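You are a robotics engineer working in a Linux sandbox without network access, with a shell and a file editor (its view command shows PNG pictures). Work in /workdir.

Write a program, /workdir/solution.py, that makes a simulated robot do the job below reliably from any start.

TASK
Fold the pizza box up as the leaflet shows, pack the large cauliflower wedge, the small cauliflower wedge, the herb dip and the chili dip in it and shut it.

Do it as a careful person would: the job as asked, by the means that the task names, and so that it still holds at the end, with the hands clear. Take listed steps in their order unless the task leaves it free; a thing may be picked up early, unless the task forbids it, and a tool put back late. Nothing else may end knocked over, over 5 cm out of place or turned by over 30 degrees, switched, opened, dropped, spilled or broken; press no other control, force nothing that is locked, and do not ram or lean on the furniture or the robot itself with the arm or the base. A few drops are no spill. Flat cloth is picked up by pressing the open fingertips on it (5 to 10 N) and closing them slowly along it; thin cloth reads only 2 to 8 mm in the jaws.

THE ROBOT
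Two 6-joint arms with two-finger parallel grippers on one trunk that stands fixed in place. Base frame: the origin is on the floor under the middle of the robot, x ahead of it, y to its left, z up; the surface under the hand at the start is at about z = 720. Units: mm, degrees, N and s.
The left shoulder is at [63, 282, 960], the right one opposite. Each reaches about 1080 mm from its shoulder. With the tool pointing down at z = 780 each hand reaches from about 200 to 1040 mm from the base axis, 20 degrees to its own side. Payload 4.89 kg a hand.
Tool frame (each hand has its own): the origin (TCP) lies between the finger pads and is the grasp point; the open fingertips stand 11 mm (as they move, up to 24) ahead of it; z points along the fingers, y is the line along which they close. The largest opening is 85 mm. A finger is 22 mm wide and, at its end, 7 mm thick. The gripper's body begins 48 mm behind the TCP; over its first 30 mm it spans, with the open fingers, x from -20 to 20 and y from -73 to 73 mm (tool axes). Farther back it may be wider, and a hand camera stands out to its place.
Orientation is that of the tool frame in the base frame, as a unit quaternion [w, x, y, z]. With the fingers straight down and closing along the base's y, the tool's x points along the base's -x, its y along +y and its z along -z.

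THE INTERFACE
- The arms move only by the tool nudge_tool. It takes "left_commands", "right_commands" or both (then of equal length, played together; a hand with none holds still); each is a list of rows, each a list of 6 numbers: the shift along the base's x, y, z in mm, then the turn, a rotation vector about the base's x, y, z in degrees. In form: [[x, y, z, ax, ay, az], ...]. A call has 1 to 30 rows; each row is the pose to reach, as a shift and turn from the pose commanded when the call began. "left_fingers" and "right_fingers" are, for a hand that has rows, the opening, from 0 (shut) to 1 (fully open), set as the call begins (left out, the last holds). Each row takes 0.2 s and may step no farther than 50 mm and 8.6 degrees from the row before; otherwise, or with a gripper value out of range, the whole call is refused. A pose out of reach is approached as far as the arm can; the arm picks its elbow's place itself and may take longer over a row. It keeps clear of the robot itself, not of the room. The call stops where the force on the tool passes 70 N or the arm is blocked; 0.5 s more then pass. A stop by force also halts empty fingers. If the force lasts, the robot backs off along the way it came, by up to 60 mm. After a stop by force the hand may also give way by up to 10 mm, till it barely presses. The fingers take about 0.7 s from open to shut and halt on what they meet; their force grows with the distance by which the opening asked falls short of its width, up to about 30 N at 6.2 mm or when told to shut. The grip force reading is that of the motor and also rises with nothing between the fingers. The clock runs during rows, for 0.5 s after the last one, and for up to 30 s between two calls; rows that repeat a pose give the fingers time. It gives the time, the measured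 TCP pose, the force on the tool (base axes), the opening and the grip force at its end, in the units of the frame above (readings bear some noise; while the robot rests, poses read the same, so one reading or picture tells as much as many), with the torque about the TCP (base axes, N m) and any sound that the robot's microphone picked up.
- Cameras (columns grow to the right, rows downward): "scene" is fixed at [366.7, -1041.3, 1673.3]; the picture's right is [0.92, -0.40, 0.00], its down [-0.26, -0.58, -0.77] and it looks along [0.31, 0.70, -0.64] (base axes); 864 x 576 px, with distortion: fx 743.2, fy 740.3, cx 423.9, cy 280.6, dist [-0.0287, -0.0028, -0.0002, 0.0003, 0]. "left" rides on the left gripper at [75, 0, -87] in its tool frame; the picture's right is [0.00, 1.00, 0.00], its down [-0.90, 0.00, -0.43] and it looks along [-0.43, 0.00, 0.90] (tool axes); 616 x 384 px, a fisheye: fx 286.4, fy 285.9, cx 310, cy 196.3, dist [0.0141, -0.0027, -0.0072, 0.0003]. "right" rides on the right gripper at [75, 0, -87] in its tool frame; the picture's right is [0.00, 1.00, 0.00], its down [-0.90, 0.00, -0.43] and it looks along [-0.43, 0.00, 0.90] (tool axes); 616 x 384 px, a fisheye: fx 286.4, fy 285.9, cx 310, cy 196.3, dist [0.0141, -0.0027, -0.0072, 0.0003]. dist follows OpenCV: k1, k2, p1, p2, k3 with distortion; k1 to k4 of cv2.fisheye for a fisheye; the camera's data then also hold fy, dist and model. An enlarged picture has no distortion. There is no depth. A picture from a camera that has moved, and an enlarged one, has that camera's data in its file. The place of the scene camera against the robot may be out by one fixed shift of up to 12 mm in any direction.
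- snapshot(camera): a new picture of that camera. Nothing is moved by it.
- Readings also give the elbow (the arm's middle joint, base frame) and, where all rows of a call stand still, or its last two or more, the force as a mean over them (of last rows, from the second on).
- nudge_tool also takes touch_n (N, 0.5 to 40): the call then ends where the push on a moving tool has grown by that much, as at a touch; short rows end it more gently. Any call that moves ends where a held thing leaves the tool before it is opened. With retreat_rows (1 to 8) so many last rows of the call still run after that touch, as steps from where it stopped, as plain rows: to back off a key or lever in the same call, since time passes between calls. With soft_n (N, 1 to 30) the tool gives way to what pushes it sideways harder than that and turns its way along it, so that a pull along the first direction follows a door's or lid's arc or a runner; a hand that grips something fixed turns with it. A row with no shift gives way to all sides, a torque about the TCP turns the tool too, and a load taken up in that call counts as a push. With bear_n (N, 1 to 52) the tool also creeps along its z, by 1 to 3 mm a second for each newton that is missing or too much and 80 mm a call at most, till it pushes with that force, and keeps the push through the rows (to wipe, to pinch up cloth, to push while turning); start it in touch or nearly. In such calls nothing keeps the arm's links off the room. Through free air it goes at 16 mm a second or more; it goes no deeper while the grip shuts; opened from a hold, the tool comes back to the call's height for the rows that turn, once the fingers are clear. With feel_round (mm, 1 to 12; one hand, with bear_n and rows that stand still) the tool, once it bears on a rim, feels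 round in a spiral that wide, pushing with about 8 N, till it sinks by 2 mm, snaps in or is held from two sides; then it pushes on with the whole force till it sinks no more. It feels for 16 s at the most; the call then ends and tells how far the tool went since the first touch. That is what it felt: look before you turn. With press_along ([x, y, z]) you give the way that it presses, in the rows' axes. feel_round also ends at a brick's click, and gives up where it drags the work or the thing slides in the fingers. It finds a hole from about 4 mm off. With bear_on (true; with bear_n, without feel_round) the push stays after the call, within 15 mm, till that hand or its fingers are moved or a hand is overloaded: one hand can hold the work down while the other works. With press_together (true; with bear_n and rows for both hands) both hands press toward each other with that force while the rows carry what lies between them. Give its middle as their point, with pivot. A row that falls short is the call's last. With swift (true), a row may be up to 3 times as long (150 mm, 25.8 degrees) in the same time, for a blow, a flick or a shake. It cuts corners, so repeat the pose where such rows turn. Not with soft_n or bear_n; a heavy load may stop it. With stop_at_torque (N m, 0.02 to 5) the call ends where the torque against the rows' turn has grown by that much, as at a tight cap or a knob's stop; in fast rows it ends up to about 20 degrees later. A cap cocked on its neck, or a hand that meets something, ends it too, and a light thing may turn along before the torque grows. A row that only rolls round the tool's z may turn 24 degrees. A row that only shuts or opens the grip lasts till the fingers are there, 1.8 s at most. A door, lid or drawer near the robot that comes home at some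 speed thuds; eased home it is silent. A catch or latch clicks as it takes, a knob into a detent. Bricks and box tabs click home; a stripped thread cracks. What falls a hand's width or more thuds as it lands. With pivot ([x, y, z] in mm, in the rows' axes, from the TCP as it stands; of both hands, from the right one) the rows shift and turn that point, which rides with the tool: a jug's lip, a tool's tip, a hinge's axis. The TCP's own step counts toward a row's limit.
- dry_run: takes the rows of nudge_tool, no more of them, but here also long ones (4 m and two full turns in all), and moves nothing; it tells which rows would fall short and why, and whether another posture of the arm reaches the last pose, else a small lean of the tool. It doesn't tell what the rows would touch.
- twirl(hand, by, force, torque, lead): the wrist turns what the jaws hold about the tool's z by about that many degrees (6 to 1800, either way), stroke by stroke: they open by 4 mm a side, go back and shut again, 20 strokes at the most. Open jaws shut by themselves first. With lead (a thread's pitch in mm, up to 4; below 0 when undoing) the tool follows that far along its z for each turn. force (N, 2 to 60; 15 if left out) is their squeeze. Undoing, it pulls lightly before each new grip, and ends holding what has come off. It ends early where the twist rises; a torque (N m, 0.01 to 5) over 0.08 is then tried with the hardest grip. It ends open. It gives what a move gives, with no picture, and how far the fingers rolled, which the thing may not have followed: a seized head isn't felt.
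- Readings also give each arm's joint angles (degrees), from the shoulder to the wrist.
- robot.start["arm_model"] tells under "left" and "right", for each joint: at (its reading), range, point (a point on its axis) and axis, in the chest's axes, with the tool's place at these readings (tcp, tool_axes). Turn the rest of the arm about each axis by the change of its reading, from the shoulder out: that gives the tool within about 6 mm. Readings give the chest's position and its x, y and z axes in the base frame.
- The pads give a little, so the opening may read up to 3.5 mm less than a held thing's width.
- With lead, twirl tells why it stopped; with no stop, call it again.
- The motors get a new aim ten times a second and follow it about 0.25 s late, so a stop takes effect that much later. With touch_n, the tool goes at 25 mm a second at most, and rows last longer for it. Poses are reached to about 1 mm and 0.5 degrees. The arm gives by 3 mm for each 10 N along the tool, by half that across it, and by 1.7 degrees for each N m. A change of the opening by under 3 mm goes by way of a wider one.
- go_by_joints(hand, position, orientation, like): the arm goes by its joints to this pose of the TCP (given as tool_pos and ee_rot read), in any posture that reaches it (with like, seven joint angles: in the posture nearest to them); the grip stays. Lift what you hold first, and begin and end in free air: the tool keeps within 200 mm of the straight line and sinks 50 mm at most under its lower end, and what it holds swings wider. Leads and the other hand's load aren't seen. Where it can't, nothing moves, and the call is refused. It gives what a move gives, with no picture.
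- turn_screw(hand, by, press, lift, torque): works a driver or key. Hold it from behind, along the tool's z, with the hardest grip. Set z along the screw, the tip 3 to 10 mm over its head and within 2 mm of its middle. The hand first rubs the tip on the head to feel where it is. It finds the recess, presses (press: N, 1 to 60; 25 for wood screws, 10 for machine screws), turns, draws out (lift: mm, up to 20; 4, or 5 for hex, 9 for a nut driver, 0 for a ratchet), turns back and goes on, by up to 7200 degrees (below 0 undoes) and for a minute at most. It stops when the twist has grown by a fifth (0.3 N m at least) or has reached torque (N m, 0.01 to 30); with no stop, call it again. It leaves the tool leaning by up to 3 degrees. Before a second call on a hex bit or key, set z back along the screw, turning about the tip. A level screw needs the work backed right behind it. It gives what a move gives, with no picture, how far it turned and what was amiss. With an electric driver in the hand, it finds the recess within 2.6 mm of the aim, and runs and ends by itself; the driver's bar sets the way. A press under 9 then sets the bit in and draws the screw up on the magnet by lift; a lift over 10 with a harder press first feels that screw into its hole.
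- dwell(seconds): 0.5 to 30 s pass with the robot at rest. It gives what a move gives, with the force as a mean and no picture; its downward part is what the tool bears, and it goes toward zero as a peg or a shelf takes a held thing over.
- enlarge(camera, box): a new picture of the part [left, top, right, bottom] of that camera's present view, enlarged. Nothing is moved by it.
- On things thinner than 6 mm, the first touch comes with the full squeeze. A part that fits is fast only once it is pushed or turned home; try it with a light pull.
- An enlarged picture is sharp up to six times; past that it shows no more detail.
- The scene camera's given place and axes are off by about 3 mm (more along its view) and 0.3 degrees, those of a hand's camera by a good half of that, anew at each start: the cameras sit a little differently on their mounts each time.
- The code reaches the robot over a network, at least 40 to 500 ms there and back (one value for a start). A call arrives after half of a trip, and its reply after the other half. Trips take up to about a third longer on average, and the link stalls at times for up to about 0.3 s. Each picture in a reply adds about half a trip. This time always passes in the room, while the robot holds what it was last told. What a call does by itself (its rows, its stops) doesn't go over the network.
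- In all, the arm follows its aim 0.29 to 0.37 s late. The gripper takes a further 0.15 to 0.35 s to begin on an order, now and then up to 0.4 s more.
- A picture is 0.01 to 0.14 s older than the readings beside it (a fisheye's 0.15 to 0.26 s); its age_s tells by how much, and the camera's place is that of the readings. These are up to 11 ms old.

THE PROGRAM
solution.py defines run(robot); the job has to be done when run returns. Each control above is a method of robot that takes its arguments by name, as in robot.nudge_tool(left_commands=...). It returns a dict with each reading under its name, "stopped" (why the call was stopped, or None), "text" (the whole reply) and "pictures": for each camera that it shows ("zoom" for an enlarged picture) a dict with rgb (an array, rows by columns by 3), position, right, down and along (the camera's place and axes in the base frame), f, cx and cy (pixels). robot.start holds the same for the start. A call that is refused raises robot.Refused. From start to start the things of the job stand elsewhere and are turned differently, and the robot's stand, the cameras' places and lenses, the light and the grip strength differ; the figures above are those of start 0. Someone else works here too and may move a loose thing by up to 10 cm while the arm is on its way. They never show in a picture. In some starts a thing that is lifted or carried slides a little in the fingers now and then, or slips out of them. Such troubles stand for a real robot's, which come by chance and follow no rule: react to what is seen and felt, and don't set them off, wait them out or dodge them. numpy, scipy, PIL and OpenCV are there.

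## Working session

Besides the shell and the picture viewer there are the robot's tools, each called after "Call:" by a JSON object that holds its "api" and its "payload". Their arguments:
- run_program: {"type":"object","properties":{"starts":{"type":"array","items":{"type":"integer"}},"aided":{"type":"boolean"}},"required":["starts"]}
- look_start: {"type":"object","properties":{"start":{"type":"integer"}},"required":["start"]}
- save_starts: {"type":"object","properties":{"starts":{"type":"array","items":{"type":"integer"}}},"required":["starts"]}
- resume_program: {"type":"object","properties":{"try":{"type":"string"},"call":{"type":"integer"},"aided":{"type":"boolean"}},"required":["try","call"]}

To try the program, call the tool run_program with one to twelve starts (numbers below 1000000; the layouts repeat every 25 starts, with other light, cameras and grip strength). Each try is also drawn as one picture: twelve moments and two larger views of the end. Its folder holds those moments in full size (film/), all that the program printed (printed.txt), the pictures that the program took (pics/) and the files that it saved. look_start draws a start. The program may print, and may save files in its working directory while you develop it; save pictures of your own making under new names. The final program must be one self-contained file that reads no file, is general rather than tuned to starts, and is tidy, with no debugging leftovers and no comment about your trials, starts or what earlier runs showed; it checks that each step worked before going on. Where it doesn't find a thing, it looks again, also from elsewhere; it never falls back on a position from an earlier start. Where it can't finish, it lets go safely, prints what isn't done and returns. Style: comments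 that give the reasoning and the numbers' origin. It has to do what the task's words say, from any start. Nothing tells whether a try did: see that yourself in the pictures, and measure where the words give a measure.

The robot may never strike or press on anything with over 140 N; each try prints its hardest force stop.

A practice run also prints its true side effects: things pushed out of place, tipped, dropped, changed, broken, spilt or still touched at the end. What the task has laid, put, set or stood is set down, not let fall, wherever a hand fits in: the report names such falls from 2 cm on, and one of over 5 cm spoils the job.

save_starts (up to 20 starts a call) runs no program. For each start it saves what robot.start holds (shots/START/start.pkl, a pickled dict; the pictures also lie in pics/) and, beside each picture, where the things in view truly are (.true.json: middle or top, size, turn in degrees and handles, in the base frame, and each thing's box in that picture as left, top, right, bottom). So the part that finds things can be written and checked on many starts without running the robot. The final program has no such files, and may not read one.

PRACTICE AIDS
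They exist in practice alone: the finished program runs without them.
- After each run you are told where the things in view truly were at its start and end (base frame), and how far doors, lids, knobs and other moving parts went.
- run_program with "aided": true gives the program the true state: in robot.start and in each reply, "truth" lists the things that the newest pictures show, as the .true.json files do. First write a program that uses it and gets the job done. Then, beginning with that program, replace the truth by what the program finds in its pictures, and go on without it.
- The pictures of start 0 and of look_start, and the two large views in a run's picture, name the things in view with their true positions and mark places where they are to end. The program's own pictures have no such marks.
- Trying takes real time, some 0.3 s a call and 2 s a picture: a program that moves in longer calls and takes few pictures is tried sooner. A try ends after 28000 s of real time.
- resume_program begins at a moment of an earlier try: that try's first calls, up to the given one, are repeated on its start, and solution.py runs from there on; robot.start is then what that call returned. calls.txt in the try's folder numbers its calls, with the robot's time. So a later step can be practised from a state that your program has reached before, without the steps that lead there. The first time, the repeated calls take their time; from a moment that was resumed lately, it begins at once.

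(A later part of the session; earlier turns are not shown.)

```bash
cd /workdir; cat src/30_arms.py src/40_job.py
```

```text
# ------------------------------------------------------------------------- the arms

DOWN = np.diag([-1.0, 1.0, -1.0])   # tool axes with the fingers down, closing along y
OPEN = 85.0
# Turned so, a hand closes along u and its camera stands out away from the other hand.
ACROSS = {LEFT: -90, RIGHT: 90}


def tip(gap):
    """The point between the fingertips, in tool axes.  The fingers swing on 57 mm links, so their
    tips stand from 11 mm (open) to 24 mm (shut) ahead of the TCP."""
    return vec(0, 0, 23.9 - 57 * (1 - np.sqrt(1 - (gap / 114 - 0.113) ** 2)))


def pad(yaw, gap, toward, out=0.0):
    """The tip of the finger that lies toward a level direction, on its pad or `out` behind it."""
    side = np.sign((rot(0, 0, yaw) @ DOWN)[:2, 1] @ toward)
    return tip(gap) + vec(0, side * (gap / 2 + out), 0)


class Arms:
    """Moves the hands through poses, each a pair (position, axes) in the base frame."""

    def __init__(self, robot):
        self.robot, self.reading = robot, robot.start
        self.aim = {hand: self.pose(hand) for hand in (LEFT, RIGHT)}
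        self.carrying = False
        self.clicks = 0

    def pose(self, hand):
        w, x, y, z = self.reading[hand + '_ee_rot']
        return vec(*self.reading[hand + '_tool_pos']), Rotation.from_quat([x, y, z, w]).as_matrix()

    def gap(self, hand):
        return self.reading[hand + '_finger_gap']

    def force(self, hand):
        return vec(*self.reading[hand + '_contact_force'])

    def note(self, reading):
        self.reading = reading
        self.clicks += str(reading.get('heard')).count('click')

    def wait(self, seconds):
        self.note(self.robot.dwell(seconds=seconds))

    def picture(self, hand):
        return View(hand, self.robot.snapshot(camera=hand)['pictures'][hand])

    def rows(self, paths, step, turn, rest):
        """Cut the hands' paths into equally many rows of at most step mm and turn degrees."""
        length = max(len(path) for path in paths.values())
        paths = {h: [self.aim[h], *p, *p[-1:] * (length - len(p))] for h, p in paths.items()}
        rows = {hand: [] for hand in paths}
        for i in range(length):
            legs = {h: (*p[i], p[i + 1][0] - p[i][0], turn_between(p[i][1], p[i + 1][1]))
                    for h, p in paths.items()}
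            n = max(1, int(np.ceil(max(max(norm(d) / step, norm(w) / turn)
                                       for _, _, d, w in legs.values()) - 1e-6)))
            for hand, (p, axes, d, w) in legs.items():
                rows[hand] += [(p + d * k / n, rot(*w * k / n) @ axes) for k in range(1, n + 1)]
        return {hand: r + r[-1:] * rest for hand, r in rows.items()}

    def move(self, paths, gap=None, step=45, turn=8, rest=0, **options):
        """Take the hands along their paths, then rest for some rows.  True if a touch ended it."""
        rows = self.rows(paths, step, turn, rest)
        total, first, restarts = len(next(iter(rows.values()))), 0, 0
        while first < total:
            call, last = dict(options), min(first + 30, total)
            for hand in rows:
                p0, axes0 = self.aim[hand]
                call[hand + '_commands'] = [[*map(float, p - p0), *map(float, turn_between(axes0, a))]
                                            for p, a in rows[hand][first:last]]
                if gap is not None and first == 0:
                    call[hand + '_fingers'] = float(gap / OPEN)
            try:
                self.note(self.robot.nudge_tool(**call))
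            except self.robot.Refused as refusal:
                raise Trouble(f'a move was refused ({refusal})')
            stopped = self.reading['stopped']
            for hand in rows:
                # After a stop or a press the robot goes on from where the hand really is.
                measured = stopped or 'bear_n' in options
                self.aim[hand] = self.pose(hand) if measured else rows[hand][last - 1]
            if not stopped:
                first = last
            elif 'left the tool' in stopped and not self.carrying and restarts < 3:
                # Card that springs off an empty hand counts as a lost thing: go on from there.
                restarts += 1
                first = min(range(first, last), key=lambda i: sum(
                    norm(r[i][0] - self.aim[h][0]) + 3 * norm(turn_between(r[i][1], self.aim[h][1]))
                    for h, r in rows.items()))
            elif 'touch_n' in options and 'touch' in stopped:
                return True
            else:
                self.aim = {hand: self.pose(hand) for hand in self.aim}
                raise Trouble(stopped)
        for hand in rows:
            # The joints' play is under 3 mm.  A free hand that rests farther off than that had its
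            # aim shifted by a press, so the next move is reckoned from where it is.
            if (rest and norm(self.force(hand)) < 2
                    and norm(self.pose(hand)[0] - self.aim[hand][0]) > 4):
                self.aim[hand] = self.pose(hand)
        return False

    def go(self, hand, *path, **options):
        return self.move({hand: list(path)}, **options)

    def grip(self, hand, gap, rest=4):
        """Set the opening where the hand stands; the fingers need about a second."""
        self.go(hand, self.aim[hand], gap=gap, rest=rest)
        return self.gap(hand)

    def bear(self, hand, force):
        """Press down with a force that stays on while the other hand works."""
        self.go(hand, self.aim[hand], rest=5, bear_n=force, bear_on=True, press_along=[0, 0, -1])


# ------------------------------------------------------------------------- the job

def raised(pose, height):
    return pose[0] + (0, 0, height), pose[1]


def lid_point(back, lid, along, out=0.0):
    """(v, z) of a point `along` the lid from its crease and `out` from its middle plane."""
    p = vec(106.5, CARD / 2) + polar(55, back) + polar(along, back + lid) + polar(out, back + lid - 90)
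    return vec(-p[0], p[1])


class Bench:
    """The box on the table: where it is, how it is folded, and how to see, hold and shift it."""

    def __init__(self, robot):
        self.arms, self.eyes = Arms(robot), Eyes()
        self.go = self.arms.go
        self.place = vec(700, 0, 0)   # until the blank is found, look straight ahead
        self.folds = {}               # angle of each crease, as last seen
        self.loose = []               # the creases that no other panel keeps at their angle
        self.edge = None              # x of the table's front edge
        self.work = None              # where the box is to lie while it is folded
        self.holding = None           # (hand, v) of the hand that presses the box down

    # ---- box frame

    def axes(self):
        return rot(0, 0, self.place[2])

    def to_base(self, point):
        return vec(*self.place[:2], TABLE) + self.axes() @ vec(*point)

    def to_box(self, point):
        return (point - vec(*self.place[:2], TABLE)) @ self.axes()

    def at(self, point, yaw, lean=(0, 0), tool=(0, 0, 0)):
        """The pose that has the tool's point `tool` at a point of the box frame, with the hand
        turned by yaw and its body leaning toward (u, v) by those angles."""
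        axes = self.axes() @ rot(-lean[1], lean[0], 0) @ rot(0, 0, yaw) @ DOWN
        return self.to_base(point) - axes @ vec(*tool), axes

    def where(self, hand, tool):
        position, axes = self.arms.pose(hand)
        return self.to_box(position + axes @ tool)

    def force(self, hand):
        return self.arms.force(hand) @ self.axes()

    def shifted(self, hand, *by):
        position, axes = self.arms.aim[hand]
        return position + self.axes() @ vec(*by), axes

    # ---- plain moves

    def lifted(self, hand, height):
        return raised(self.arms.aim[hand], max(0, TABLE + height - self.arms.aim[hand][0][2]))

    def over(self, hand, pose, gap, height=110):
        """Up, across above the walls and down.  The last 36 mm are slowed, as the arm overshoots
        at full speed."""
        if self.arms.aim[hand][0][2] < TABLE + height - 1:
            self.go(hand, self.lifted(hand, height))
        above = max(0, TABLE + height - pose[0][2])
        self.go(hand, *[raised(pose, h) for h in (above, above, 36, 20, 9, 3, 0) if h <= above],
                gap=gap, rest=1)

    def feel(self, hand, by, force):
        """Creep along `by` till the hand touches something; tells whether it did."""
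        return self.go(hand, self.shifted(hand, *by), step=3, touch_n=force)

    def rise(self, hands):
        """Lift the hands straight up; a pressing hand lets the card go gently first."""
        if self.holding and self.holding[0] in hands:
            self.go(self.holding[0], self.shifted(self.holding[0], 0, 0, 24), step=6)
            self.holding = None
        low = [hand for hand in hands if self.arms.aim[hand][0][2] < TABLE + self.top() + 50]
        if low:
            self.arms.move({hand: [self.lifted(hand, self.top() + 60)] for hand in low})

    def top(self):
        """Height of the box's highest point, and at least that of its walls."""
        return max(60, *((RIMS[name][0] @ turn[2]).max() + shift[2] - TABLE
                         for name, (turn, shift) in placed(self.place, self.folds).items()))

    # ---- looking

    def viewpoint(self, hand, v=None, yaw=0, aside=(0, 0, 0)):
        """A pose that has the hand's camera 320 mm over the box's middle line, in easy reach."""
        if v is None:
            v = 130 if hand == LEFT else -160
            if hand == RIGHT and self.holding:
                v = min(v, self.holding[1] - 135)
        u = min(55 * cos(yaw), 765 - self.place[0])
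        return self.at(vec(u, v, max(235, self.top() + 110)) + aside, yaw)

    def locate(self, views, measure=None):
        """Fit the box to the pictures; measure names creases and the angles each may have."""
        fits = []
        for start in (self.place, self.eyes.search(views, self.folds, self.place)):
            place, folds, tally = self.eyes.fit(views, start, self.folds, self.loose)
            if measure:
                for name, angles in measure.items():
                    folds[name] = self.eyes.angle(views, place, folds, name, angles)
                place, folds, tally = self.eyes.fit(views, place, folds, self.loose, reaches=(6, 4, 3))
            fits.append((*sum(tally.values()), place, folds))
        good, seen, place, folds = max(fits, key=lambda fit: fit[0])
        # The outline has some 300 points to a picture; the other arm may hide a third of them.
        if good < 80 or good < 0.5 * seen:
            return False
        self.place, self.folds = place, folds
        return True

    def look(self, *hands, measure=None, v=None, yaws=None):
        """Find the box with these hands' cameras, from other places too if need be."""
        self.rise(hands)
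        for aside in ((0, 0, 0), (-30, 0, 70), (-110, 0, 110)):
            self.arms.move({hand: [self.viewpoint(hand, (v or {}).get(hand), (yaws or {}).get(hand, 0),
                                                  aside)] for hand in hands}, gap=OPEN, rest=2)
            views = [self.arms.picture(hand) for hand in hands]
            if self.locate(views, measure):
                return views
        raise Trouble('the box is not to be seen in the shape it should have')

    # ---- shifting and holding

    def find_edge(self):
        """Feel for the table's front edge with a fingertip, to the left of the blank."""
        for x in self.place[0] - vec(270, 360):
            pose = vec(x, self.place[1] + 270, TABLE + 15) - DOWN @ tip(0), DOWN
            self.over(LEFT, pose, 0)
            # 8 mm down the finger meets the table top's edge and nothing mounted under it.
            if self.go(LEFT, raised(pose, -23), step=4, touch_n=3):
                continue
            if not self.go(LEFT, (pose[0] + (260, 0, -23), DOWN), step=10, touch_n=3):
                break
            self.edge = self.arms.pose(LEFT)[0][0] + 11   # half the finger's width
            self.go(LEFT, self.shifted(LEFT, -15, 0, 0))
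            return
        raise Trouble("the table's edge was not felt")

    def astray(self, slack):
        """Whether the base or the lid is more than slack off its working place in x, or twice
        that in y."""
        off = [self.to_base((0, v, 0))[:2] - self.work[:2] - (0, v) for v in (0, -275)]
        return bool((np.abs(off) > (slack, 2 * slack)).any())

    def slide(self):
        """Drag the box to its working place with one hand on the base and one on the lid."""
        spots = {LEFT: (45, 20), RIGHT: (-250, -10)}
        poses = {h: self.at((0, v, 14), ACROSS[h], (0, lean), tip(55)) for h, (v, lean) in spots.items()}
        self.rise(poses)
        self.arms.move({h: [raised(p, z) for z in (80, 80, 36, 20, 9, 3, 0)] for h, p in poses.items()},
                       gap=55, rest=1)
        for hand in poses:
            if not self.feel(hand, (0, 0, -20), 3):
                raise Trouble('no card under the fingers')
        # 7 mm deeper each hand presses with about 11 N: the pads grip, and the card still glides.
        self.arms.move({hand: [self.shifted(hand, 0, 0, -7)] for hand in poses}, rest=2)
        turn, old = rot(0, 0, self.work[2] - self.place[2]), vec(*self.place[:2], 0)
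        self.arms.move({h: [(vec(*self.work[:2], 0) + turn @ (p - old), turn @ axes)]
                        for h, (p, axes) in self.arms.aim.items()}, step=12, turn=3, rest=2)
        self.place = self.work.copy()
        self.arms.move({hand: [self.shifted(hand, 0, 0, 20)] for hand in poses}, step=10)

    def settle(self, slack):
        """Slide the box till it lies right; it lags the fingers by about a tenth each time."""
        for _ in range(6):
            if not self.astray(slack):
                return
            self.slide()
            self.look(LEFT, RIGHT, v={LEFT: 130, RIGHT: -290}, yaws=ACROSS)
        raise Trouble('the box does not slide to its working place')

    def hold(self, hand, v, z=CARD, force=40):
        """Press the box down on its middle line, leaning away from the other hand."""
        other, lean = (RIGHT, 25) if hand == LEFT else (LEFT, -25)
        for _ in range(3):
            if self.holding == (hand, v):
                return
            self.rise((LEFT, RIGHT))
            self.settle(12)
            self.go(other, self.viewpoint(other, min(-160, v - 135) if other == RIGHT else None), gap=OPEN)
            aimed = self.to_base((0, v, z))
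            self.over(hand, self.at((0, v, z + 12), ACROSS[hand], (0, lean), tip(55)), 55)
            if self.feel(hand, (0, 0, -20), 3):
                self.arms.bear(hand, force)
                self.holding = hand, v
            self.look(other)
            if norm(self.to_base((0, v, z)) - aimed) > 8:
                self.rise((hand,))
        if self.holding != (hand, v):
            raise Trouble('the box could not be held down')
< truncated lines 313-324 >
...elf.arms.robot.start['pictures']
        if self.work is not None or not self.locate([View(h, start[h]) for h in (RIGHT, LEFT)]):
            self.look(LEFT, RIGHT)
        if self.work is None:
            self.find_edge()
            # At x = 700 both hands reach the far ears; from 80 to 110 mm behind the edge the base
            # lies firm and the wing overhangs by 35 mm or more.  In y the blank backs off from
            # the pan, so that a finger fits before the inner wall.
            self.work = vec(np.clip(700, self.edge + 80, self.edge + 110),
                            np.clip(self.place[1] - 30, -135, -75), 0)
            self.look(RIGHT)
        self.settle(5)
        # A camera's error on its mount turns with the hand and the blank does not, so pictures
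        # with the hands turned two ways tell the one from the other.
        views = self.look(LEFT, RIGHT, v={LEFT: 130, RIGHT: -290}, yaws=ACROSS)
        before = self.place
        views += self.look(LEFT, RIGHT)
        if norm(self.place - before) > 12:
            raise Trouble('the blank was moved')
        self.place, _, _ = self.eyes.fit(views, self.place, {}, cameras=(LEFT, RIGHT), reaches=(6, 4, 3))

    def lift_edge(self, hand, pose, way, start, crease, length, push):
        """Peel a flat panel off the table: press a pad on its edge and swing it up by friction.

        pose(a, z) has the pad at a along `way`; the edge lies at crease + length."""
        for _ in range(3):
            self.over(hand, pose(start, 10), OPEN)
            self.feel(hand, (0, 0, -18), 2)
            self.go(hand, self.shifted(hand, *-7 * way, -1))
            for _ in range(12):
                self.go(hand, self.shifted(hand, *-1.5 * way, 0), rest=2)
                if self.force(hand)[:2] @ way > push:
                    break
            else:
                raise Trouble('no edge was felt where the panel should end')
            # The arc is quick and spirals in a little, else the edge creeps off the pad.
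            lead = self.to_box(self.arms.aim[hand][0])[:2] @ way - self.to_box(pose(0, 0)[0])[:2] @ way
            self.go(hand, *[pose(lead - length * (1 - cos(t)) - 0.75 * t / 8, length * sin(t) - 1)
                            for t in range(8, 41, 8)], rest=6)
            if norm(self.force(hand)) > 4:
                return
            self.go(hand, pose(crease + length + 10, 40))
        raise Trouble('a panel slips off the finger')

    def bend(self, name, last, seconds=6):
        """Fold a side, a wing or the flap to `last` degrees with the right hand's outer pad."""
        kind = name if name == 'flap' else name[0]
        # Where along the crease the finger works, the panel's width, how far from the crease the
        # fingertip rides over it, and the push on its edge that lifts it.
        along, width, ride, push = {'side': (-55, 54.8, 43, 12), 'wing': (-275, 47, 34, 12),
                                    'flap': (0, 46, 33.5, 8)}[kind]
        crease, way = vec(*PANELS[name][1]) + (0, along), vec(*PANELS[name][2])
        yaw = 0 if kind == 'flap' else 90
        tool = pad(yaw, OPEN, way)

        def pose(a, z, lean=3):
            return self.at((*crease + a * way, z), yaw, lean * way, tool)

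        def riding(t):
            a, z = polar(ride, t) + polar(CARD / 2, t - 90)
            return pose(a, z + CARD / 2)

        # On the way up the fingertip stays 12 mm below the panel's edge, so it cannot slip off.
        if way[0] < 0:
            self.over(RIGHT, pose(width + 8, -12, 15), OPEN)
            path = [pose(width * cos(t) - 6.6 + t / 25, width * sin(t) - 12, 15 * min(1, (90 - t) / 40))
                    for t in range(0, 65, 8)]
        else:
            if self.folds.get(name, 0) < 15:
                # Lifted to 40 degrees it falls back to 20: enough to get the finger below its edge.
                self.lift_edge(RIGHT, pose, way, width + 7, 0, width, push)
                self.go(RIGHT, pose(width + 4, width * sin(40)), pose(width + 7, 15),
                        pose(width + 6, 2), step=20)
            else:
                self.over(RIGHT, pose(width + 7, 6), OPEN)
            path = [pose(width * cos(t) - 3, max(2 if self.folds.get(name, 0) < 15 else 5,
                                                 width * sin(t) - 12)) for t in range(16, 65, 8)]
        self.go(RIGHT, *path, *map(riding, np.linspace(min(80, last), last, 6)), turn=8.5, rest=1)
        # The arm gives under the crease's push; the fingertip's true place tells the true angle.
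        aim = last
        for _ in range(3):
            q = self.where(RIGHT, tool)
            a, z = (q[:2] - crease) @ way, q[2] - CARD / 2
            angle = heading((a, z)) + np.degrees(CARD / 2 / np.hypot(a, z))
            if angle > last - 1.5 or norm(self.force(RIGHT)) > 25:
                break
            aim += 1.4 * (last - angle)
            self.go(RIGHT, riding(aim), rest=1)
        self.arms.wait(seconds)
        rest = 0.6 * last
        self.go(RIGHT, *map(riding, np.linspace(last, rest + 5, 3)[1:]),
                pose(width * cos(rest) + 18, ride * sin(rest) + 4), pose(width * cos(rest) + 22, 90),
                step=25)
        self.folds[name] = rest
        self.loose += [name] * (name not in self.loose)

    def crease(self, name, last, least, most):
        """Bend a panel till it stays at `least` degrees or more, going up to `most` for it."""
        for _ in range(3):
            if self.folds.get(name, 0) >= least:
                return
            self.bend(name, last)
            self.look(RIGHT, measure={name: range(0, 121, 6)})
            if self.folds[name] > least - 15:
                last = min(most, last + (least + 3 - self.folds[name]) / 0.6)
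        if self.folds[name] < least - 3:
            raise Trouble(f'a panel stays at {self.folds[name]:.0f} degrees')

    def sides(self):
        """Step 2.  Under 80 degrees a side would hold its ear in the inner wall's way."""
        self.hold(LEFT, 45)
        for s in (-1, 1):
            for e in (-1, 1):
                # The flat walls bend the ears outward as the side comes down on them.
                if ('ear', s, e) not in self.loose:
                    self.folds['ear', s, e] = -14
                    self.loose.append(('ear', s, e))
            self.crease(('side', s), 149, 84, 155)

    def ear(self, hand, s, e):
        """Swing an ear in with the flat of the shut fingers, which turn along with it."""
        def pose(t, off=1.5):
            along, behind = vec(-s * sin(t), e * cos(t)), vec(s * cos(t), e * sin(t))
            point = vec(s * 102.1, e * 103.3) + 38 * along + off * behind
            return self.at((*point, 12), ACROSS[hand] + s * e * (t - 90),
                           (7.5 - 1.5 * cos(t)) * behind, tip(0) - (11, 0, 0))

        def outside(u, z):
            return self.at((s * u, e * 70, z), ACROSS[hand], tool=pad(ACROSS[hand], 0, (-s, 0), 7))

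        self.over(hand, pose(0, 30), 0)
        if not self.go(hand, *map(pose, np.linspace(0, 148, 11)), touch_n=10):
            self.arms.wait(6)
            self.go(hand, *map(pose, (128, 108, 88)))
        # The ear's push leaves the side a few degrees open; a nudge from outside rights it.
        self.go(hand, self.shifted(hand, 0, 0, 70), outside(130, 80), outside(130, 43),
                outside(104, 43), outside(104, 43), outside(122, 45), outside(124, 85), step=30)
        self.folds['ear', s, e] = 87
        self.loose = [name for name in self.loose if name != ('ear', s, e)]

    def ears(self):
        """Step 3: the right hand folds the back ears and the left hand the front ones."""
        for hand, e, holder in ((RIGHT, -1, (LEFT, 45)), (LEFT, 1, (RIGHT, -40))):
            for _ in range(3):
                out = [s for s in (-1, 1) if self.folds['ear', s, e] < 60]
                if not out:
                    break
                self.hold(*holder)
                for s in out:
                    self.ear(hand, s, e)
                self.look(hand, measure={('ear', s, e): (87, 40, 15, -15) for s in out})
            else:
                raise Trouble('an ear stays out')

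    def front_up(self):
        """Step 4: peel the inner wall up, get a finger under it and raise the front wall by it."""
        way = vec(0, 1)

        def pose(v, z, lean=3):
            return self.at((0, v, z), 0, (0, lean), pad(0, OPEN, way))

        if self.folds.get('front', 0) < 20:
            self.lift_edge(LEFT, pose, way, 228.5, 166.5, 55, 6)
            self.go(LEFT, pose(226, 35), pose(232, 20, 35), pose(228, 6, 35), pose(213, 6, 35), step=20)
            # Pushed square to the card, the front wall's crease yields before the two above it.
            self.go(LEFT, *[pose(*vec(106.5, 1.5) + polar(r, t), 35) for t, r in (
                (8, 106), (16, 105.5), (24, 105), (35, 104), (50, 102), (65, 100), (80, 98), (95, 96))],
                step=15)
            self.go(LEFT, pose(130, 92, 35), pose(175, 82, 35), pose(235, 75, 40), pose(265, 75, 40),
                    step=25)
            self.folds.update(front=40, top=7, inner=8)
            self.loose += [name for name in ('front', 'inner') if name not in self.loose]
        self.look(LEFT, measure={'front': range(0, 91, 6)})
        if self.folds['front'] < 25:
            raise Trouble('the front wall did not come up')

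    def front_over(self):
        """Steps 5 and 6: the left hand's outer finger backs the front wall while its inner finger
        rolls the inner wall over and down; then the jaws pinch the two walls together."""
        def jaws(v, z, gap, lean):
            """The outer finger's pad at (v, z); 68 along the wall leaves room for the right hand."""
            return self.at((68, *vec(v, z) + polar(gap / 2, 180 - lean)), 0, (0, lean), tip(gap))

        def inner(v, z, lean):
            return jaws(*vec(v, z) + polar(54, -lean), 54, lean)

        self.go(LEFT, inner(215, 150, 30), inner(215, 115, 40), inner(220, 90, 40), inner(215, 66, 42),
                inner(190, 58, 46), gap=54, step=25)
        self.go(LEFT, *[inner(*vec(106.5, 1.5) + polar(95, t), lean) for t, lean in (
            (45, 50), (55, 53), (70, 59), (85, 62), (97, 62))], jaws(109.5, 41, 54, 60), step=12)
        self.go(LEFT, jaws(109.5, 40, 54, 41), jaws(109.5, 36, 54, 25), jaws(109.5, 24, 54, 15),
                turn=4, step=8)
        for z, gap, lean in ((22, 42, 11), (16, 31, 5), (13, 20, 0), (13, 12, 0)):
            self.go(LEFT, jaws(108.7, z, gap, lean), turn=5, step=8)
            self.arms.grip(LEFT, gap, rest=3)
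        self.go(LEFT, jaws(108, 13, 9.4, 0), gap=7, rest=5)
        # Two walls with the ears between them are 9.5 mm thick.  Tabs that scrape on the base
        # creep the last bit under the grip.
        for _ in range(12):
            if self.arms.gap(LEFT) < 10.5:
                break
            self.arms.wait(3)
        if not 7.8 < self.arms.gap(LEFT) < 10.5:
            raise Trouble(f'the folded front wall is {self.arms.gap(LEFT):.0f} mm thick')

    def front_lock(self):
        """Press the wall's top till both tabs click into the slots in the base."""
        def pose(u, v, z):
            return self.at((u, v, z), 0, (-15, -10), tip(0))

        self.holding = None
        self.go(RIGHT, self.shifted(RIGHT, 0, 0, 15))
        self.go(RIGHT, self.at((-30, -40, 80), 90, (0, -25), tip(0)), pose(-70, 0, 90),
                pose(-60, 101.5, 85), pose(-60, 101.5, 70), gap=0)
        if not self.feel(RIGHT, (0, 0, -15), 4):
            raise Trouble("the front wall's top was not felt")
        for force in (22, 32, 42, 50):
            self.arms.bear(RIGHT, force)
            if self.arms.clicks >= 2:
                break
        # With the pinch off, the same push squares the wall up.
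        self.arms.grip(LEFT, 30, rest=5)
        self.arms.bear(RIGHT, 36)
        self.arms.wait(4)
        self.go(RIGHT, self.shifted(RIGHT, 0, 0, 30), step=10)

    def front(self):
        self.hold(RIGHT, -40)
        self.front_up()
        self.arms.clicks = 0
        self.front_over()
        self.front_lock()
        self.folds.update({'front': 90, 'top': 90, 'inner': 90, ('side', -1): 90, ('side', 1): 90})
        self.loose = []
        self.look(LEFT, RIGHT, measure={'front': (90, 75, 60, 45)})
        if self.arms.clicks < 2 or self.folds['front'] < 90:
            raise Trouble('the front wall did not lock')

    def by_flap(self, back, lid, flap, out=27):
        """The right hand's pose when it pinches the flap's middle, `out` from its crease."""
        v, z = lid_point(back, lid, 203) + polar(out, 180 - back - lid - flap)
        return self.at((0, v, z), 0, (0, back + lid + flap - 90), tip(0))

    def pinch_flap(self):
        """Take the raised flap by its edge.  Pushed from the table, the lid would only curl."""
        angles = [self.folds.get(name, 0) for name in ('back', 'lid', 'flap')]
        self.over(RIGHT, self.by_flap(*angles, 62), 30)
        self.go(RIGHT, self.by_flap(*angles), step=12, rest=1)
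        self.arms.grip(RIGHT, 0)
        self.carry_lid()

    def carry_lid(self, *states, **options):
        """Carry the pinched flap through (back wall, lid, flap) angles and check the pinch."""
        if states:
            self.go(RIGHT, *[self.by_flap(*state) for state in states], **options)
        if not CARD - 1.5 < self.arms.gap(RIGHT) < CARD + 2:
            raise Trouble('the flap is not in the fingers')

    def drop_flap(self, back, lid, flap):
        """Open the pinch where the lid rests by itself, and draw the fingers off the flap."""
        self.arms.grip(RIGHT, 40)
        self.go(RIGHT, self.by_flap(back, lid, flap, 85), step=15)
        self.folds.update(back=back, lid=lid, flap=flap)

    def back_up(self):
        """Step 7: raise the back wall.  It is laid down again, because the wings can only be
        creased hard enough, and the box be packed, with the lid on the table."""
        self.hold(LEFT, 45)
        if self.folds.get('flap', 0) < 30:
            self.bend('flap', 72, seconds=2)
            self.look(RIGHT, measure={'flap': range(0, 91, 6)})
            if self.folds['flap'] < 30:
                raise Trouble('the flap did not come up')
        self.pinch_flap()
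        # The three creases share the bend; these are about the shares they take.
        way = [(0, 0, 45), (3, 6, 42), (10, 13, 38), (20, 17, 34), (35, 20, 30), (50, 20, 28),
               (65, 20, 26), (76, 20, 25), (86, 20, 25)]
        self.carry_lid(*way[1:], rest=3)
        self.carry_lid(*way[-2::-1], step=35, rest=2)
        self.drop_flap(0, 0, 43)

    def lid_parts(self):
        """Step 8.  The wings must lean in a little to pass the side walls.  The flap must not
        stay square: its spring against the inner wall is what keeps the box shut."""
        self.hold(LEFT, -196)
        for s in (-1, 1):
            self.crease(('wing', s), 160, 91, 166)
        self.crease('flap', 106, 55, 116)
```

```bash
cd /workdir; cat src/50_pack.py dev/build.py dev/spy.py
```

```text
class Job(Folder):
    """Packing and shutting."""

    FLOOR = 4     # height of the pan's floor; the box's is 1 mm lower
    ZONE = (-88, -90), (88, 86)   # the part of the base that the wings and the flap leave free

    def __init__(self, robot):
        super().__init__(robot)
        self.found = {}     # item: its place in the base frame, as last seen
        self.packed = {}    # item: its place in the box frame
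        self.taken = None   # the pose at which the thing in the left hand was picked up

    # ---- finding the things

    def in_box(self, place):
        return vec(*self.to_box(vec(*place[:2], TABLE))[:2], place[2] - self.place[2])

    def in_base(self, place):
        return vec(*self.to_base((*place[:2], 0))[:2], place[2] + self.place[2])

    def outlines(self, but):
        """Base-frame outlines of all things whose place is known, but one."""
        places = {**self.found, **{item: self.in_base(p) for item, p in self.packed.items()}}
        return [item.outline(place) for item, place in places.items() if item is not but]

    def spot(self, view, item, middle, reach):
        low = np.maximum(middle[:2] - reach, (self.edge - 30, -np.inf))
        # What shows is a dip's lid, and a wedge's whole body.
        z = TABLE + self.FLOOR + (18 if item.round else 11)
        return self.eyes.spot(view, item, low, middle[:2] + reach, z, self.outlines(item))

    def survey(self, item):
        """Look for the things still to pack: to the left of the box, in it, and round about."""
        wanted = [other for other in ITEMS if other not in self.packed]
        best = {}
        self.rise((LEFT,))
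        for u, v, yaw in ((130, 410, -90), (0, 20, -90), (180, 480, -90), (40, 270, -90),
                          (120, 400, 0), (150, 150, 0)):
            self.go(LEFT, self.at((u, v, 250), yaw), gap=OPEN, rest=2)
            view = self.arms.picture(LEFT)
            self.found = {}
            for other in wanted:
                place = self.spot(view, other, self.to_base((u, v, 0)), vec(320, 240))
                if place is not None:
                    self.found[other] = place
            if item in self.found and len(self.found) > len(best):
                best = self.found
            # Seen alone, the small wedge could pass for the large one.
            if item in best and all(other in best for other in wanted if other.colour is item.colour):
                break
        self.found = best
        if item not in best:
            raise Trouble('it is nowhere to be seen')

    # ---- picking and putting

    @staticmethod
    def fingers(waist, yaw, gap, thick, wide):
        """Level outline points of both fingers, `thick` behind their pads, for a grasp."""
        points = [(a * wide / 2, b * (gap / 2 + thick)) for a in (-1, 0, 1) for b in (-1, 1)]
        return waist + np.array(points) @ rot(0, 0, yaw)[:2, :2].T

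    def grasp(self, item, place):
        """The best way to take the item: its cost, its yaw and its lean, in the box frame."""
        u, v, head = self.in_box(place)
        waist = vec(u, v) + polar(item.waist, head)
        # The arm pivots at (60, 420) with its wrist 134 mm to the side, and reaches 916 mm with
        # the hand upright (arm_model); leaning, the hand gains 4 mm a degree.
        away = place[:2] - (60, 420)
        lean = -polar(max(0, np.sqrt(away @ away - 134 ** 2) - 905) / 4, heading(away) - self.place[2])
        others = [np.float32([self.to_box(vec(*p, TABLE))[:2] for p in o]) for o in self.outlines(item)]
        ways = []
        for yaw in range(-135, 45, 15) if item.round else [(head + 135) % 180 - 135]:
            room = min([-cv2.pointPolygonTest(o, tuple(map(float, p)), True) for o in others
                        for p in self.fingers(waist, yaw, item.width + 14, 5, 22)] + [8])
            # At the height of the walls' tops the knuckles stand 31 mm out behind the pads.
            knuckles = np.abs(self.fingers(waist, yaw, item.width + 14, 31, 40)).max(1)
            walls = max(0, knuckles.max() - 100 if max(abs(u), abs(v)) < 104 else 110 - knuckles.min())
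            cost = 5 * (8 - room) + 3 * walls + 2 * abs(lean @ polar(1, yaw + 90)) + abs(yaw + 90) / 45
            ways.append((cost, yaw, waist, lean))
        return min(ways, key=lambda way: way[0])

    def slot(self, item, head):
        """The free place nearest to the item's own slot: (u, v, the hand's yaw).  head is the
        item's heading against the hand's yaw."""
        taken = np.ones((400, 400), np.uint8)
        for other, place in self.packed.items():
            cv2.fillPoly(taken, [np.round(other.outline(place)[:, ::-1] + 200).astype(np.int32)], 0)
        room = cv2.distanceTransform(taken, cv2.DIST_L2, 5)
        middles = grid((-66, -66), (67, 67), 2, 0)[..., :2].reshape(-1, 1, 2)
        best = np.inf, None
        for yaw, extra in ((-90, 0), (0, 25)):
            waist = polar(item.waist, yaw + head)
            body = middles + rim(item.outline(vec(0, 0, yaw + head)))[0][:, :2]
            hand = middles + self.fingers(waist, yaw, item.width + 7, 9, 22)
            knuckles = middles + self.fingers(waist, yaw, item.width + 7, 31, 40)
            cells = np.round(np.hstack([middles, body, hand]) + 200).astype(int)
            clear = room[cells[..., 0], cells[..., 1]].min(1)
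            fits = ((clear > 1.5) & (abs(knuckles) < 98.5).all((1, 2))
                    & ((body > self.ZONE[0]) & (body < self.ZONE[1])).all((1, 2)))
            cost = norm(middles[:, 0] - item.slot, axis=1) + 3 * np.maximum(0, 6 - clear) + extra
            cost[~fits] = np.inf
            if cost.min() < best[0]:
                best = cost.min(), (*middles[cost.argmin(), 0], yaw)
        if best[1] is None:
            raise Trouble('there is no room for it in the box')
        return best[1]

    def pick(self, item):
        """Take the item after a last look from close above.  Returns its place in the box and the
        hand's pose for setting it down there."""
        def pose():
            # Leaning along its closing line, the hand has one fingertip lower than the other.
            low = item.width / 2 * sin(abs(lean @ polar(1, yaw + 90)))
            return self.at((*waist, self.FLOOR + max(item.tips, low + 1.5)), yaw, lean, tip(item.width))

        _, yaw, waist, lean = self.grasp(item, self.found[item])
        self.over(LEFT, raised(pose(), 90), OPEN)
        self.arms.wait(0.5)
        place = self.spot(self.arms.picture(LEFT), item, self.found[item], 90)
        if place is None or norm(place[:2] - self.found[item][:2]) > 20:
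            raise Trouble('it has been moved')
        _, yaw, waist, lean = self.grasp(item, place)
        head = self.in_box(place)[2] - yaw
        u, v, end_yaw = self.slot(item, head)
        self.go(LEFT, *[raised(pose(), z) for z in (90, 90, 55, 36, 26)], gap=item.width + 14, rest=2)
        if self.go(LEFT, pose(), step=5, touch_n=4):
            if self.arms.pose(LEFT)[0][2] > pose()[0][2] + 7:
                raise Trouble('a finger came down on something')
            self.go(LEFT, self.shifted(LEFT, 0, 0, 4))
        self.taken = self.arms.aim[LEFT]
        if abs(self.arms.grip(LEFT, item.width - 12) - item.width + 2) > 7:
            raise Trouble('it is not in the fingers')
        self.arms.carrying = True
        # The pads square the thing to themselves, so only the lean across them is kept.
        kept = polar(lean @ polar(1, yaw), end_yaw)
        tips = self.where(LEFT, tip(item.width))[2] - 1
        target = vec(u, v, end_yaw + head)
        return target, self.at((*target[:2] + polar(item.waist, target[2]), tips), end_yaw, kept,
                               tip(item.width))

    def set_down(self, pose, highest):
        """Lower what the left hand holds till it stands, then open a little and rise."""
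        self.go(LEFT, raised(pose, 45), raised(pose, 30), raised(pose, 23), step=25)
        stands = self.go(LEFT, raised(pose, -10), step=4, touch_n=3)
        if not stands or self.arms.pose(LEFT)[0][2] > pose[0][2] + highest:
            raise Trouble('it did not come to stand on the base')
        self.arms.carrying, self.taken = False, None
        self.arms.grip(LEFT, self.arms.gap(LEFT) + 8)
        self.go(LEFT, self.shifted(LEFT, 0, 0, 12), self.shifted(LEFT, 0, 0, 80), step=25)

    def is_inside(self, item, place):
        """Whether it lies clear of the lid's wings and flap, which need 6 mm at the walls."""
        outline = item.outline(place)
        return bool(((outline > vec(*self.ZONE[0]) - 5) & (outline < vec(*self.ZONE[1]) + 7)).all())

    def pack(self, item):
        if self.holding or self.where(RIGHT, tip(0))[1] > -300:
            self.rise((LEFT, RIGHT))
            self.go(RIGHT, self.viewpoint(RIGHT, -380))
            self.look(LEFT, v={LEFT: -20})
        self.survey(item)
        place = self.in_box(self.found[item])
        # A thing that has slipped into the box is put right if the fingers can get round it.
        if self.is_inside(item, place) and (norm(place[:2] - item.slot) < 12
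                                            or self.grasp(item, self.found[item])[0] > 30):
            self.packed[item] = place
            return
        target, end = self.pick(item)
        width = self.arms.gap(LEFT)
        # It travels low over the pan and rises only before the wall, 58 mm high, to pass it.
        path = [raised(self.taken, 12), raised(self.taken, 40 if place[1] > 200 else 78)]
        if place[1] > 200:
            before = end[0] + self.axes() @ vec(0, 185 - target[1], 0), end[1]
            path += [raised(before, 42), raised(before, 78)]
        self.go(LEFT, *path, raised(end, 78), step=25, turn=6, rest=1)
        if self.arms.gap(LEFT) < width - 6:
            raise Trouble('it slipped out of the fingers')
        # It may have slid down in the fingers by up to 14 mm; another thing's top is 20 mm up.
        self.set_down(end, 15)
        del self.found[item]
        view, = self.look(LEFT, v={LEFT: 20}, yaws=ACROSS)
        place = self.spot(view, item, self.in_base(target), 80)
        if place is None or not self.is_inside(item, self.in_box(place)):
            raise Trouble('it does not lie where it was put')
        self.packed[item] = self.in_box(place)

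    # ---- step 9

    def raise_lid(self):
        """Set the back wall's crease again, so that the lid stays off the table by itself."""
        self.pinch_flap()
        self.carry_lid((3, 6, 56), (10, 11, 52), (20, 12, 50), (35, 12, 48), (50, 12, 47),
                       (65, 12, 46), (77, 12, 46), (88, 14, 44), rest=3)
        self.arms.wait(5)
        self.carry_lid((65, 12, 46), (45, 4, 55), (26, 0, 59), rest=2)
        self.drop_flap(26, 0, 59)
        self.folds.update(back=21, lid=6)
        self.loose += [name for name in ('back', 'lid') if name not in self.loose]

    def astride(self, lean, lower=(-108.5, 45)):
        """The open right hand round the box's back corner: the lower fingertip backs the wall, and
        the upper one brings the lid down as the hand rights itself (55 degrees open at a lean of
        60, 17 at 25, shut at 9)."""
        return self.at((0, *vec(*lower) + polar(OPEN / 2, lean)), 0, (0, -lean), tip(OPEN))

    def behind(self, v, z, lean=63):
        return self.at((0, v, z), 0, (0, -lean), tip(0) + (0, 7, 0))

    def swing_lid(self):
        """Get the shut fingers under the lid's end, push it upright and open them round the
        corner.  The finger must lie low, or the lid slides off it."""
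        self.go(RIGHT, self.behind(-400, max(190, self.top() + 40), 15), self.behind(-420, 120, 45),
                self.behind(-395, 70), self.behind(*lid_point(10, 0, 178, 1.5)), gap=0, rest=1)
        self.folds.update(back=60, lid=30)
        self.go(RIGHT, *[self.behind(*lid_point(*p, 1.5)) for p in (
            (20, 0, 178), (32, 2, 180), (45, 6, 180), (58, 12, 175), (70, 18, 150), (78, 22, 110))],
            step=22)
        self.go(RIGHT, self.astride(62, lid_point(78, 24, 105, 4) - polar(OPEN, 62)), gap=OPEN, step=12)
        self.go(RIGHT, self.astride(62, (-118, 48)), self.astride(60), step=15)
        self.go(RIGHT, self.astride(45), turn=4, rest=2)
        # The creases alone push back with 2 to 3 N; much more is a wing on top of a side wall.
        if norm(self.force(RIGHT)) > 12:
            raise Trouble('a wing does not go in')

    def tuck(self, depth):
        """Bend the flap in behind the front wall, lower the lid on it and press the lid home."""
        def pose(v, z):
            return self.at((0, v, z), -90, (0, 10), tip(55) - (11, 0, 0))

        self.go(LEFT, self.lifted(LEFT, 100) if not self.holding else self.shifted(LEFT, 0, 2, 12), step=6)
        self.holding = None
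        self.go(LEFT, self.shifted(LEFT, 0, 30, 0), pose(140, 66), gap=55, step=20)
        self.go(RIGHT, self.astride(25), turn=4, rest=2)
        self.go(LEFT, pose(depth, 65), step=8, rest=2)
        self.go(RIGHT, self.astride(14), turn=2, rest=2)
        self.go(LEFT, pose(125, 68), step=10)
        self.over(LEFT, self.at((0, 75, 100), -90, (0, 10), tip(55)), 55, height=135)
        # A flap that is inside lets the lid down to the walls' height without force.
        self.go(LEFT, self.shifted(LEFT, 0, 0, -41.5), step=5, touch_n=12)
        return self.where(LEFT, tip(55))[2] < 62

    def shut(self):
        self.hold(LEFT, 103, z=58.5, force=22)
        for _ in range(3):
            if lid_point(self.folds.get('back', 0), self.folds.get('lid', 0), 203)[1] > 65:
                break
            self.raise_lid()
            self.look(RIGHT, measure={'back': range(0, 51, 5)})
        else:
            raise Trouble('the lid falls back on the table')
        self.swing_lid()
        for depth in (93, 89, 85):
            if self.tuck(depth):
                break
            self.go(LEFT, self.shifted(LEFT, 0, 0, 50), self.shifted(LEFT, 0, 60, 50), step=15)
        else:
            raise Trouble('the flap does not go in')
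        self.arms.wait(6)
        self.go(RIGHT, self.shifted(RIGHT, 0, -10, 40), step=10)
        self.go(LEFT, self.shifted(LEFT, 0, 0, 40), step=10)
        self.folds.update(back=89, lid=91, flap=88)
        self.loose = []
        self.rise((LEFT, RIGHT))
        self.arms.wait(3)
        self.look(LEFT, RIGHT, measure={'lid': (91, 84, 77, 70, 55, 40)})
        if self.folds['lid'] < 88:
            raise Trouble('the lid springs open')

    # ---- all of it

    def let_go(self):
        """Put back what is carried, open the hands and lift them clear."""
        if self.taken is not None:
            taken, self.taken, held = self.taken, None, self.arms.carrying and self.arms.gap(LEFT) > 36
            self.arms.carrying = False
            if held:
                self.go(LEFT, self.lifted(LEFT, taken[0][2] - TABLE + 78), raised(taken, 78), step=25)
                self.set_down(taken, 25)
        for hand in (LEFT, RIGHT):
            if self.arms.gap(hand) < 60 and self.holding != hand:
                self.arms.grip(hand, self.arms.gap(hand) + 12)
        self.rise((LEFT, RIGHT))

    def steps(self):
        """What is to be done, in the task's order: (name, action, number of tries)."""
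        return [('lay the blank out', self.set_out, 3),
                ('fold the sides up', self.sides, 2),
                ('fold the ears in', self.ears, 2),
                ('fold and lock the front wall', self.front, 3),
                ('raise the back wall', self.back_up, 3),
                ("fold the lid's wings and flap", self.lid_parts, 2),
                *[(f'pack the {item.name}', lambda item=item: self.pack(item), 6) for item in ITEMS],
                ('shut the box', self.shut, 3)]

    def attempt(self, name, action, tries):
        for _ in range(tries):
            try:
                action()
                return True
            except Trouble as trouble:
                print(f'Could not {name}: {trouble}.')
            try:
                self.let_go()
            except Trouble as trouble:
                print(f'Letting go: {trouble}.')
        return False


def run(robot):
    job = Job(robot)
    steps = job.steps()
    for done, step in enumerate(steps):
        if not job.attempt(*step):
            print('Not done: ' + '; '.join(name for name, _, _ in steps[done:]) + '.')
            return
    print('The box is folded, packed and shut.')
"""build.py final | dev [LAST] | res RUN STEP [LAST]   (dev/hook.py, if it exists, defines HOOK)"""
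import sys,glob,json,os
src=''.join(open(f).read() for f in sorted(glob.glob('/workdir/src/*.py')))
mode=sys.argv[1]
if mode!='final':
    state,first,call=None,0,0; rest=sys.argv[2:]
    if mode=='res':
        run=glob.glob(f'/workdir/runs/{sys.argv[2]}_*')[0]; first=int(sys.argv[3]); rest=sys.argv[4:]
        f=glob.glob(run+'/**/log.txt',recursive=True)[0]
        l=[l for l in open(f) if l.startswith(f'STEP {first} ')][0].split(' ',4); call=int(l[3]); state=json.loads(l[4]); print(os.path.basename(run),'call',call)
    hook=open('/workdir/dev/hook.py').read() if os.path.exists('/workdir/dev/hook.py') else 'def HOOK(job, spy): pass\n'
    src+=f'\nSTATE={state!r}\nFIRST={first}\nLAST={int(rest[0]) if rest else 99}\nCALL0={call}\n'+open('/workdir/dev/spy.py').read()+hook
open('/workdir/solution.py','w').write(src); compile(src,'s','exec')

# ---------------- development only
import sys, json, traceback
np.set_printoptions(precision=1, suppress=True, linewidth=220)
class Spy:
    def __init__(s, robot):
        s.r = robot; s.start = robot.start; s.Refused = robot.Refused; s.n = CALL0; s.f = open('log.txt', 'w'); s.prev = {}; s.job = None; s.T = {}
    def log(s, t): s.f.write(t + '\n'); s.f.flush()
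    def who(s):
        out = []; f = sys._getframe(2)
        while f and f.f_code.co_name not in ('attempt', 'run'):
            if f.f_code.co_name not in ('move', 'go', '<lambda>', '<listcomp>', 'call'): out.append(f.f_code.co_name)
            f = f.f_back
        return '<'.join(out[:3])
    def truth(s, r):
        T = {t['name'].replace('pizza box ', ''): t for t in r.get('truth') or []}
        if not T: return
        s.T.update(T); b = T.get('pizza box', {})
        ab = lambda n: ''.join(w[0] for w in n.split()).upper() + ('d' if n == 'lid' else '')
        ch = ' '.join(f"{ab(n)}={t['now']:.1f}" for n, t in sorted(T.items()) if 'now' in t and 'door' not in n and abs(t['now'] - s.prev.get(n, 0)) > 0.6)
        s.prev.update({n: t['now'] for n, t in T.items() if 'now' in t})
        for n, t in T.items():
            if ('wedge' in n or 'dip' in n or 'pan' in n) and (t['centre'], t['yaw'], t['tilt']) != s.prev.get(n):
                s.prev[n] = (t['centre'], t['yaw'], t['tilt']); ch += f" {n[:7]}{s.prev[n]}"
        s.log(f"      TRUE box {b.get('centre')} {round(b['yaw'] % 360 - 180) if b else ''} tilt {b.get('tilt')} | {ch}")
    def __getattr__(s, name):
        def call(**kw):
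            r = getattr(s.r, name)(**kw); s.n += 1; j = s.job
            t = f"#{s.n} {r.get('t', 0):.0f}s {s.who()}"
            if name == 'nudge_tool':
                for h in (LEFT, RIGHT):
                    if h + '_commands' in kw:
                        p = vec(*r[h + '_tool_pos']); aim = j.arms.aim[h][0] + kw[h + '_commands'][-1][:3]
                        t += f" {h[0].upper()}{j.to_box(p)} e{(p - aim) @ j.axes()} F{vec(*r[h + '_contact_force']) @ j.axes()} g{r[h + '_finger_gap']}"
                t += f" {(r['stopped'] or '')[:150]}"
            if r.get('heard'): t += f" HEARD {r['heard']}"
            s.log(t.replace('  ', ' ').replace('[ ', '['))
            if name == 'snapshot': s.truth(r)
            return r
        return call
def dump(job):
    f = lambda d: {repr(k): float(v) for k, v in d.items()}
    return dict(place=job.place.tolist(), folds=f(job.folds), loose=[repr(n) for n in job.loose], edge=job.edge and float(job.edge), work=None if job.work is None else job.work.tolist(), holding=job.holding,
                fix={k: v.tolist() for k, v in job.eyes.fix.items()}, packed={i.name: p.tolist() for i, p in job.packed.items()},
                aim={h: (p.tolist(), a.tolist()) for h, (p, a) in job.arms.aim.items()})
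def load(job, d):
    job.place = vec(*d['place']); job.folds = {eval(k): v for k, v in d['folds'].items()}; job.loose = [eval(n) for n in d['loose']]; job.edge = d['edge']
    job.work = d['work'] and vec(*d['work']); job.holding = d['holding'] and tuple(d['holding']); job.eyes.fix = {k: vec(*v) for k, v in d['fix'].items()}
    job.packed = {i: vec(*d['packed'][i.name]) for i in ITEMS if i.name in d['packed']}; job.arms.aim = {h: (vec(*p), np.array(a)) for h, (p, a) in d['aim'].items()}
def run(robot):
    spy = Spy(robot); job = spy.job = Job(spy)
    if STATE: load(job, STATE)
    loc, fit, spot = job.locate, job.eyes.fit, job.eyes.spot
    def fit2(*a, **k):
        r = fit(*a, **k); spy.tally = sum(r[2].values())
        if k.get('cameras'): spy.log(f"      CAL {r[0]} {spy.tally} {job.eyes.fix[LEFT][:3]} {job.eyes.fix[LEFT][3:].round(2).tolist()} {job.eyes.fix[RIGHT][:3]} {job.eyes.fix[RIGHT][3:].round(2).tolist()}")
        return r
    def loc2(*a, **k):
        ok = loc(*a, **k); sh = lambda n: n if isinstance(n, str) else n[0] + ''.join('-+'[x > 0] for x in n[1:])
        spy.log(f"      SEEN {'' if ok else 'FAILED'} {job.place} {spy.tally} " + ' '.join(f'{sh(n)}={v:.0f}' for n, v in job.folds.items() if n in job.loose or (len(a) > 1 and a[1] and n in a[1]))); return ok
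    def spot2(view, item, *a, **k):
        p = spot(view, item, *a, **k); spy.log(f"      SPOT {item.name[:7]} {p}"); return p
    job.locate, job.eyes.fit, job.eyes.spot = loc2, fit2, spot2
    HOOK(job, spy)
    for i, step in enumerate(job.steps()):
        if not FIRST <= i <= LAST: continue
        spy.log(f'STEP {i} call {spy.n} ' + json.dumps(dump(job)))
        if not job.attempt(*step):
            print('FAILED', step[0]); break
    else: print('ok')
    spy.log(f'STEP {i + 1} call {spy.n} ' + json.dumps(dump(job)))
```

```bash
cd /workdir; sed -n 185,215p src/40_job.py; python3 dev/build.py dev 3; ls runs | tail -3
```

```text
            aimed = self.to_base((0, v, z))
            self.over(hand, self.at((0, v, z + 12), ACROSS[hand], (0, lean), tip(55)), 55)
            if self.feel(hand, (0, 0, -20), 3):
                self.arms.bear(hand, force)
                self.holding = hand, v
            self.look(other)
            if norm(self.to_base((0, v, z)) - aimed) > 8:
                self.rise((hand,))
        if self.holding != (hand, v):
            raise Trouble('the box could not be held down')


class Folder(Bench):
    """Steps 1 to 8 of the leaflet.

    A crease springs back to about 0.6 of the angle at which it was held for some seconds, so a
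    wall that is to stand is first folded to about 150 degrees."""

    def set_out(self):
        """Lay the blank square, with its near side and wing out over the table's edge, where a
        finger gets under them, and with its far side in reach."""
        start = self.arms.robot.start['pictures']
        if self.work is not None or not self.locate([View(h, start[h]) for h in (RIGHT, LEFT)]):
            self.look(LEFT, RIGHT)
        if self.work is None:
            self.find_edge()
            # At x = 700 both hands reach the far ears; from 80 to 110 mm behind the edge the base
            # lies firm and the wing overhangs by 35 mm or more.  In y the blank backs off from
            # the pan, so that a finger fits before the inner wall.
            self.work = vec(np.clip(700, self.edge + 80, self.edge + 110),
                            np.clip(self.place[1] - 30, -135, -75), 0)
043_start8
044_start8
045_start8
```

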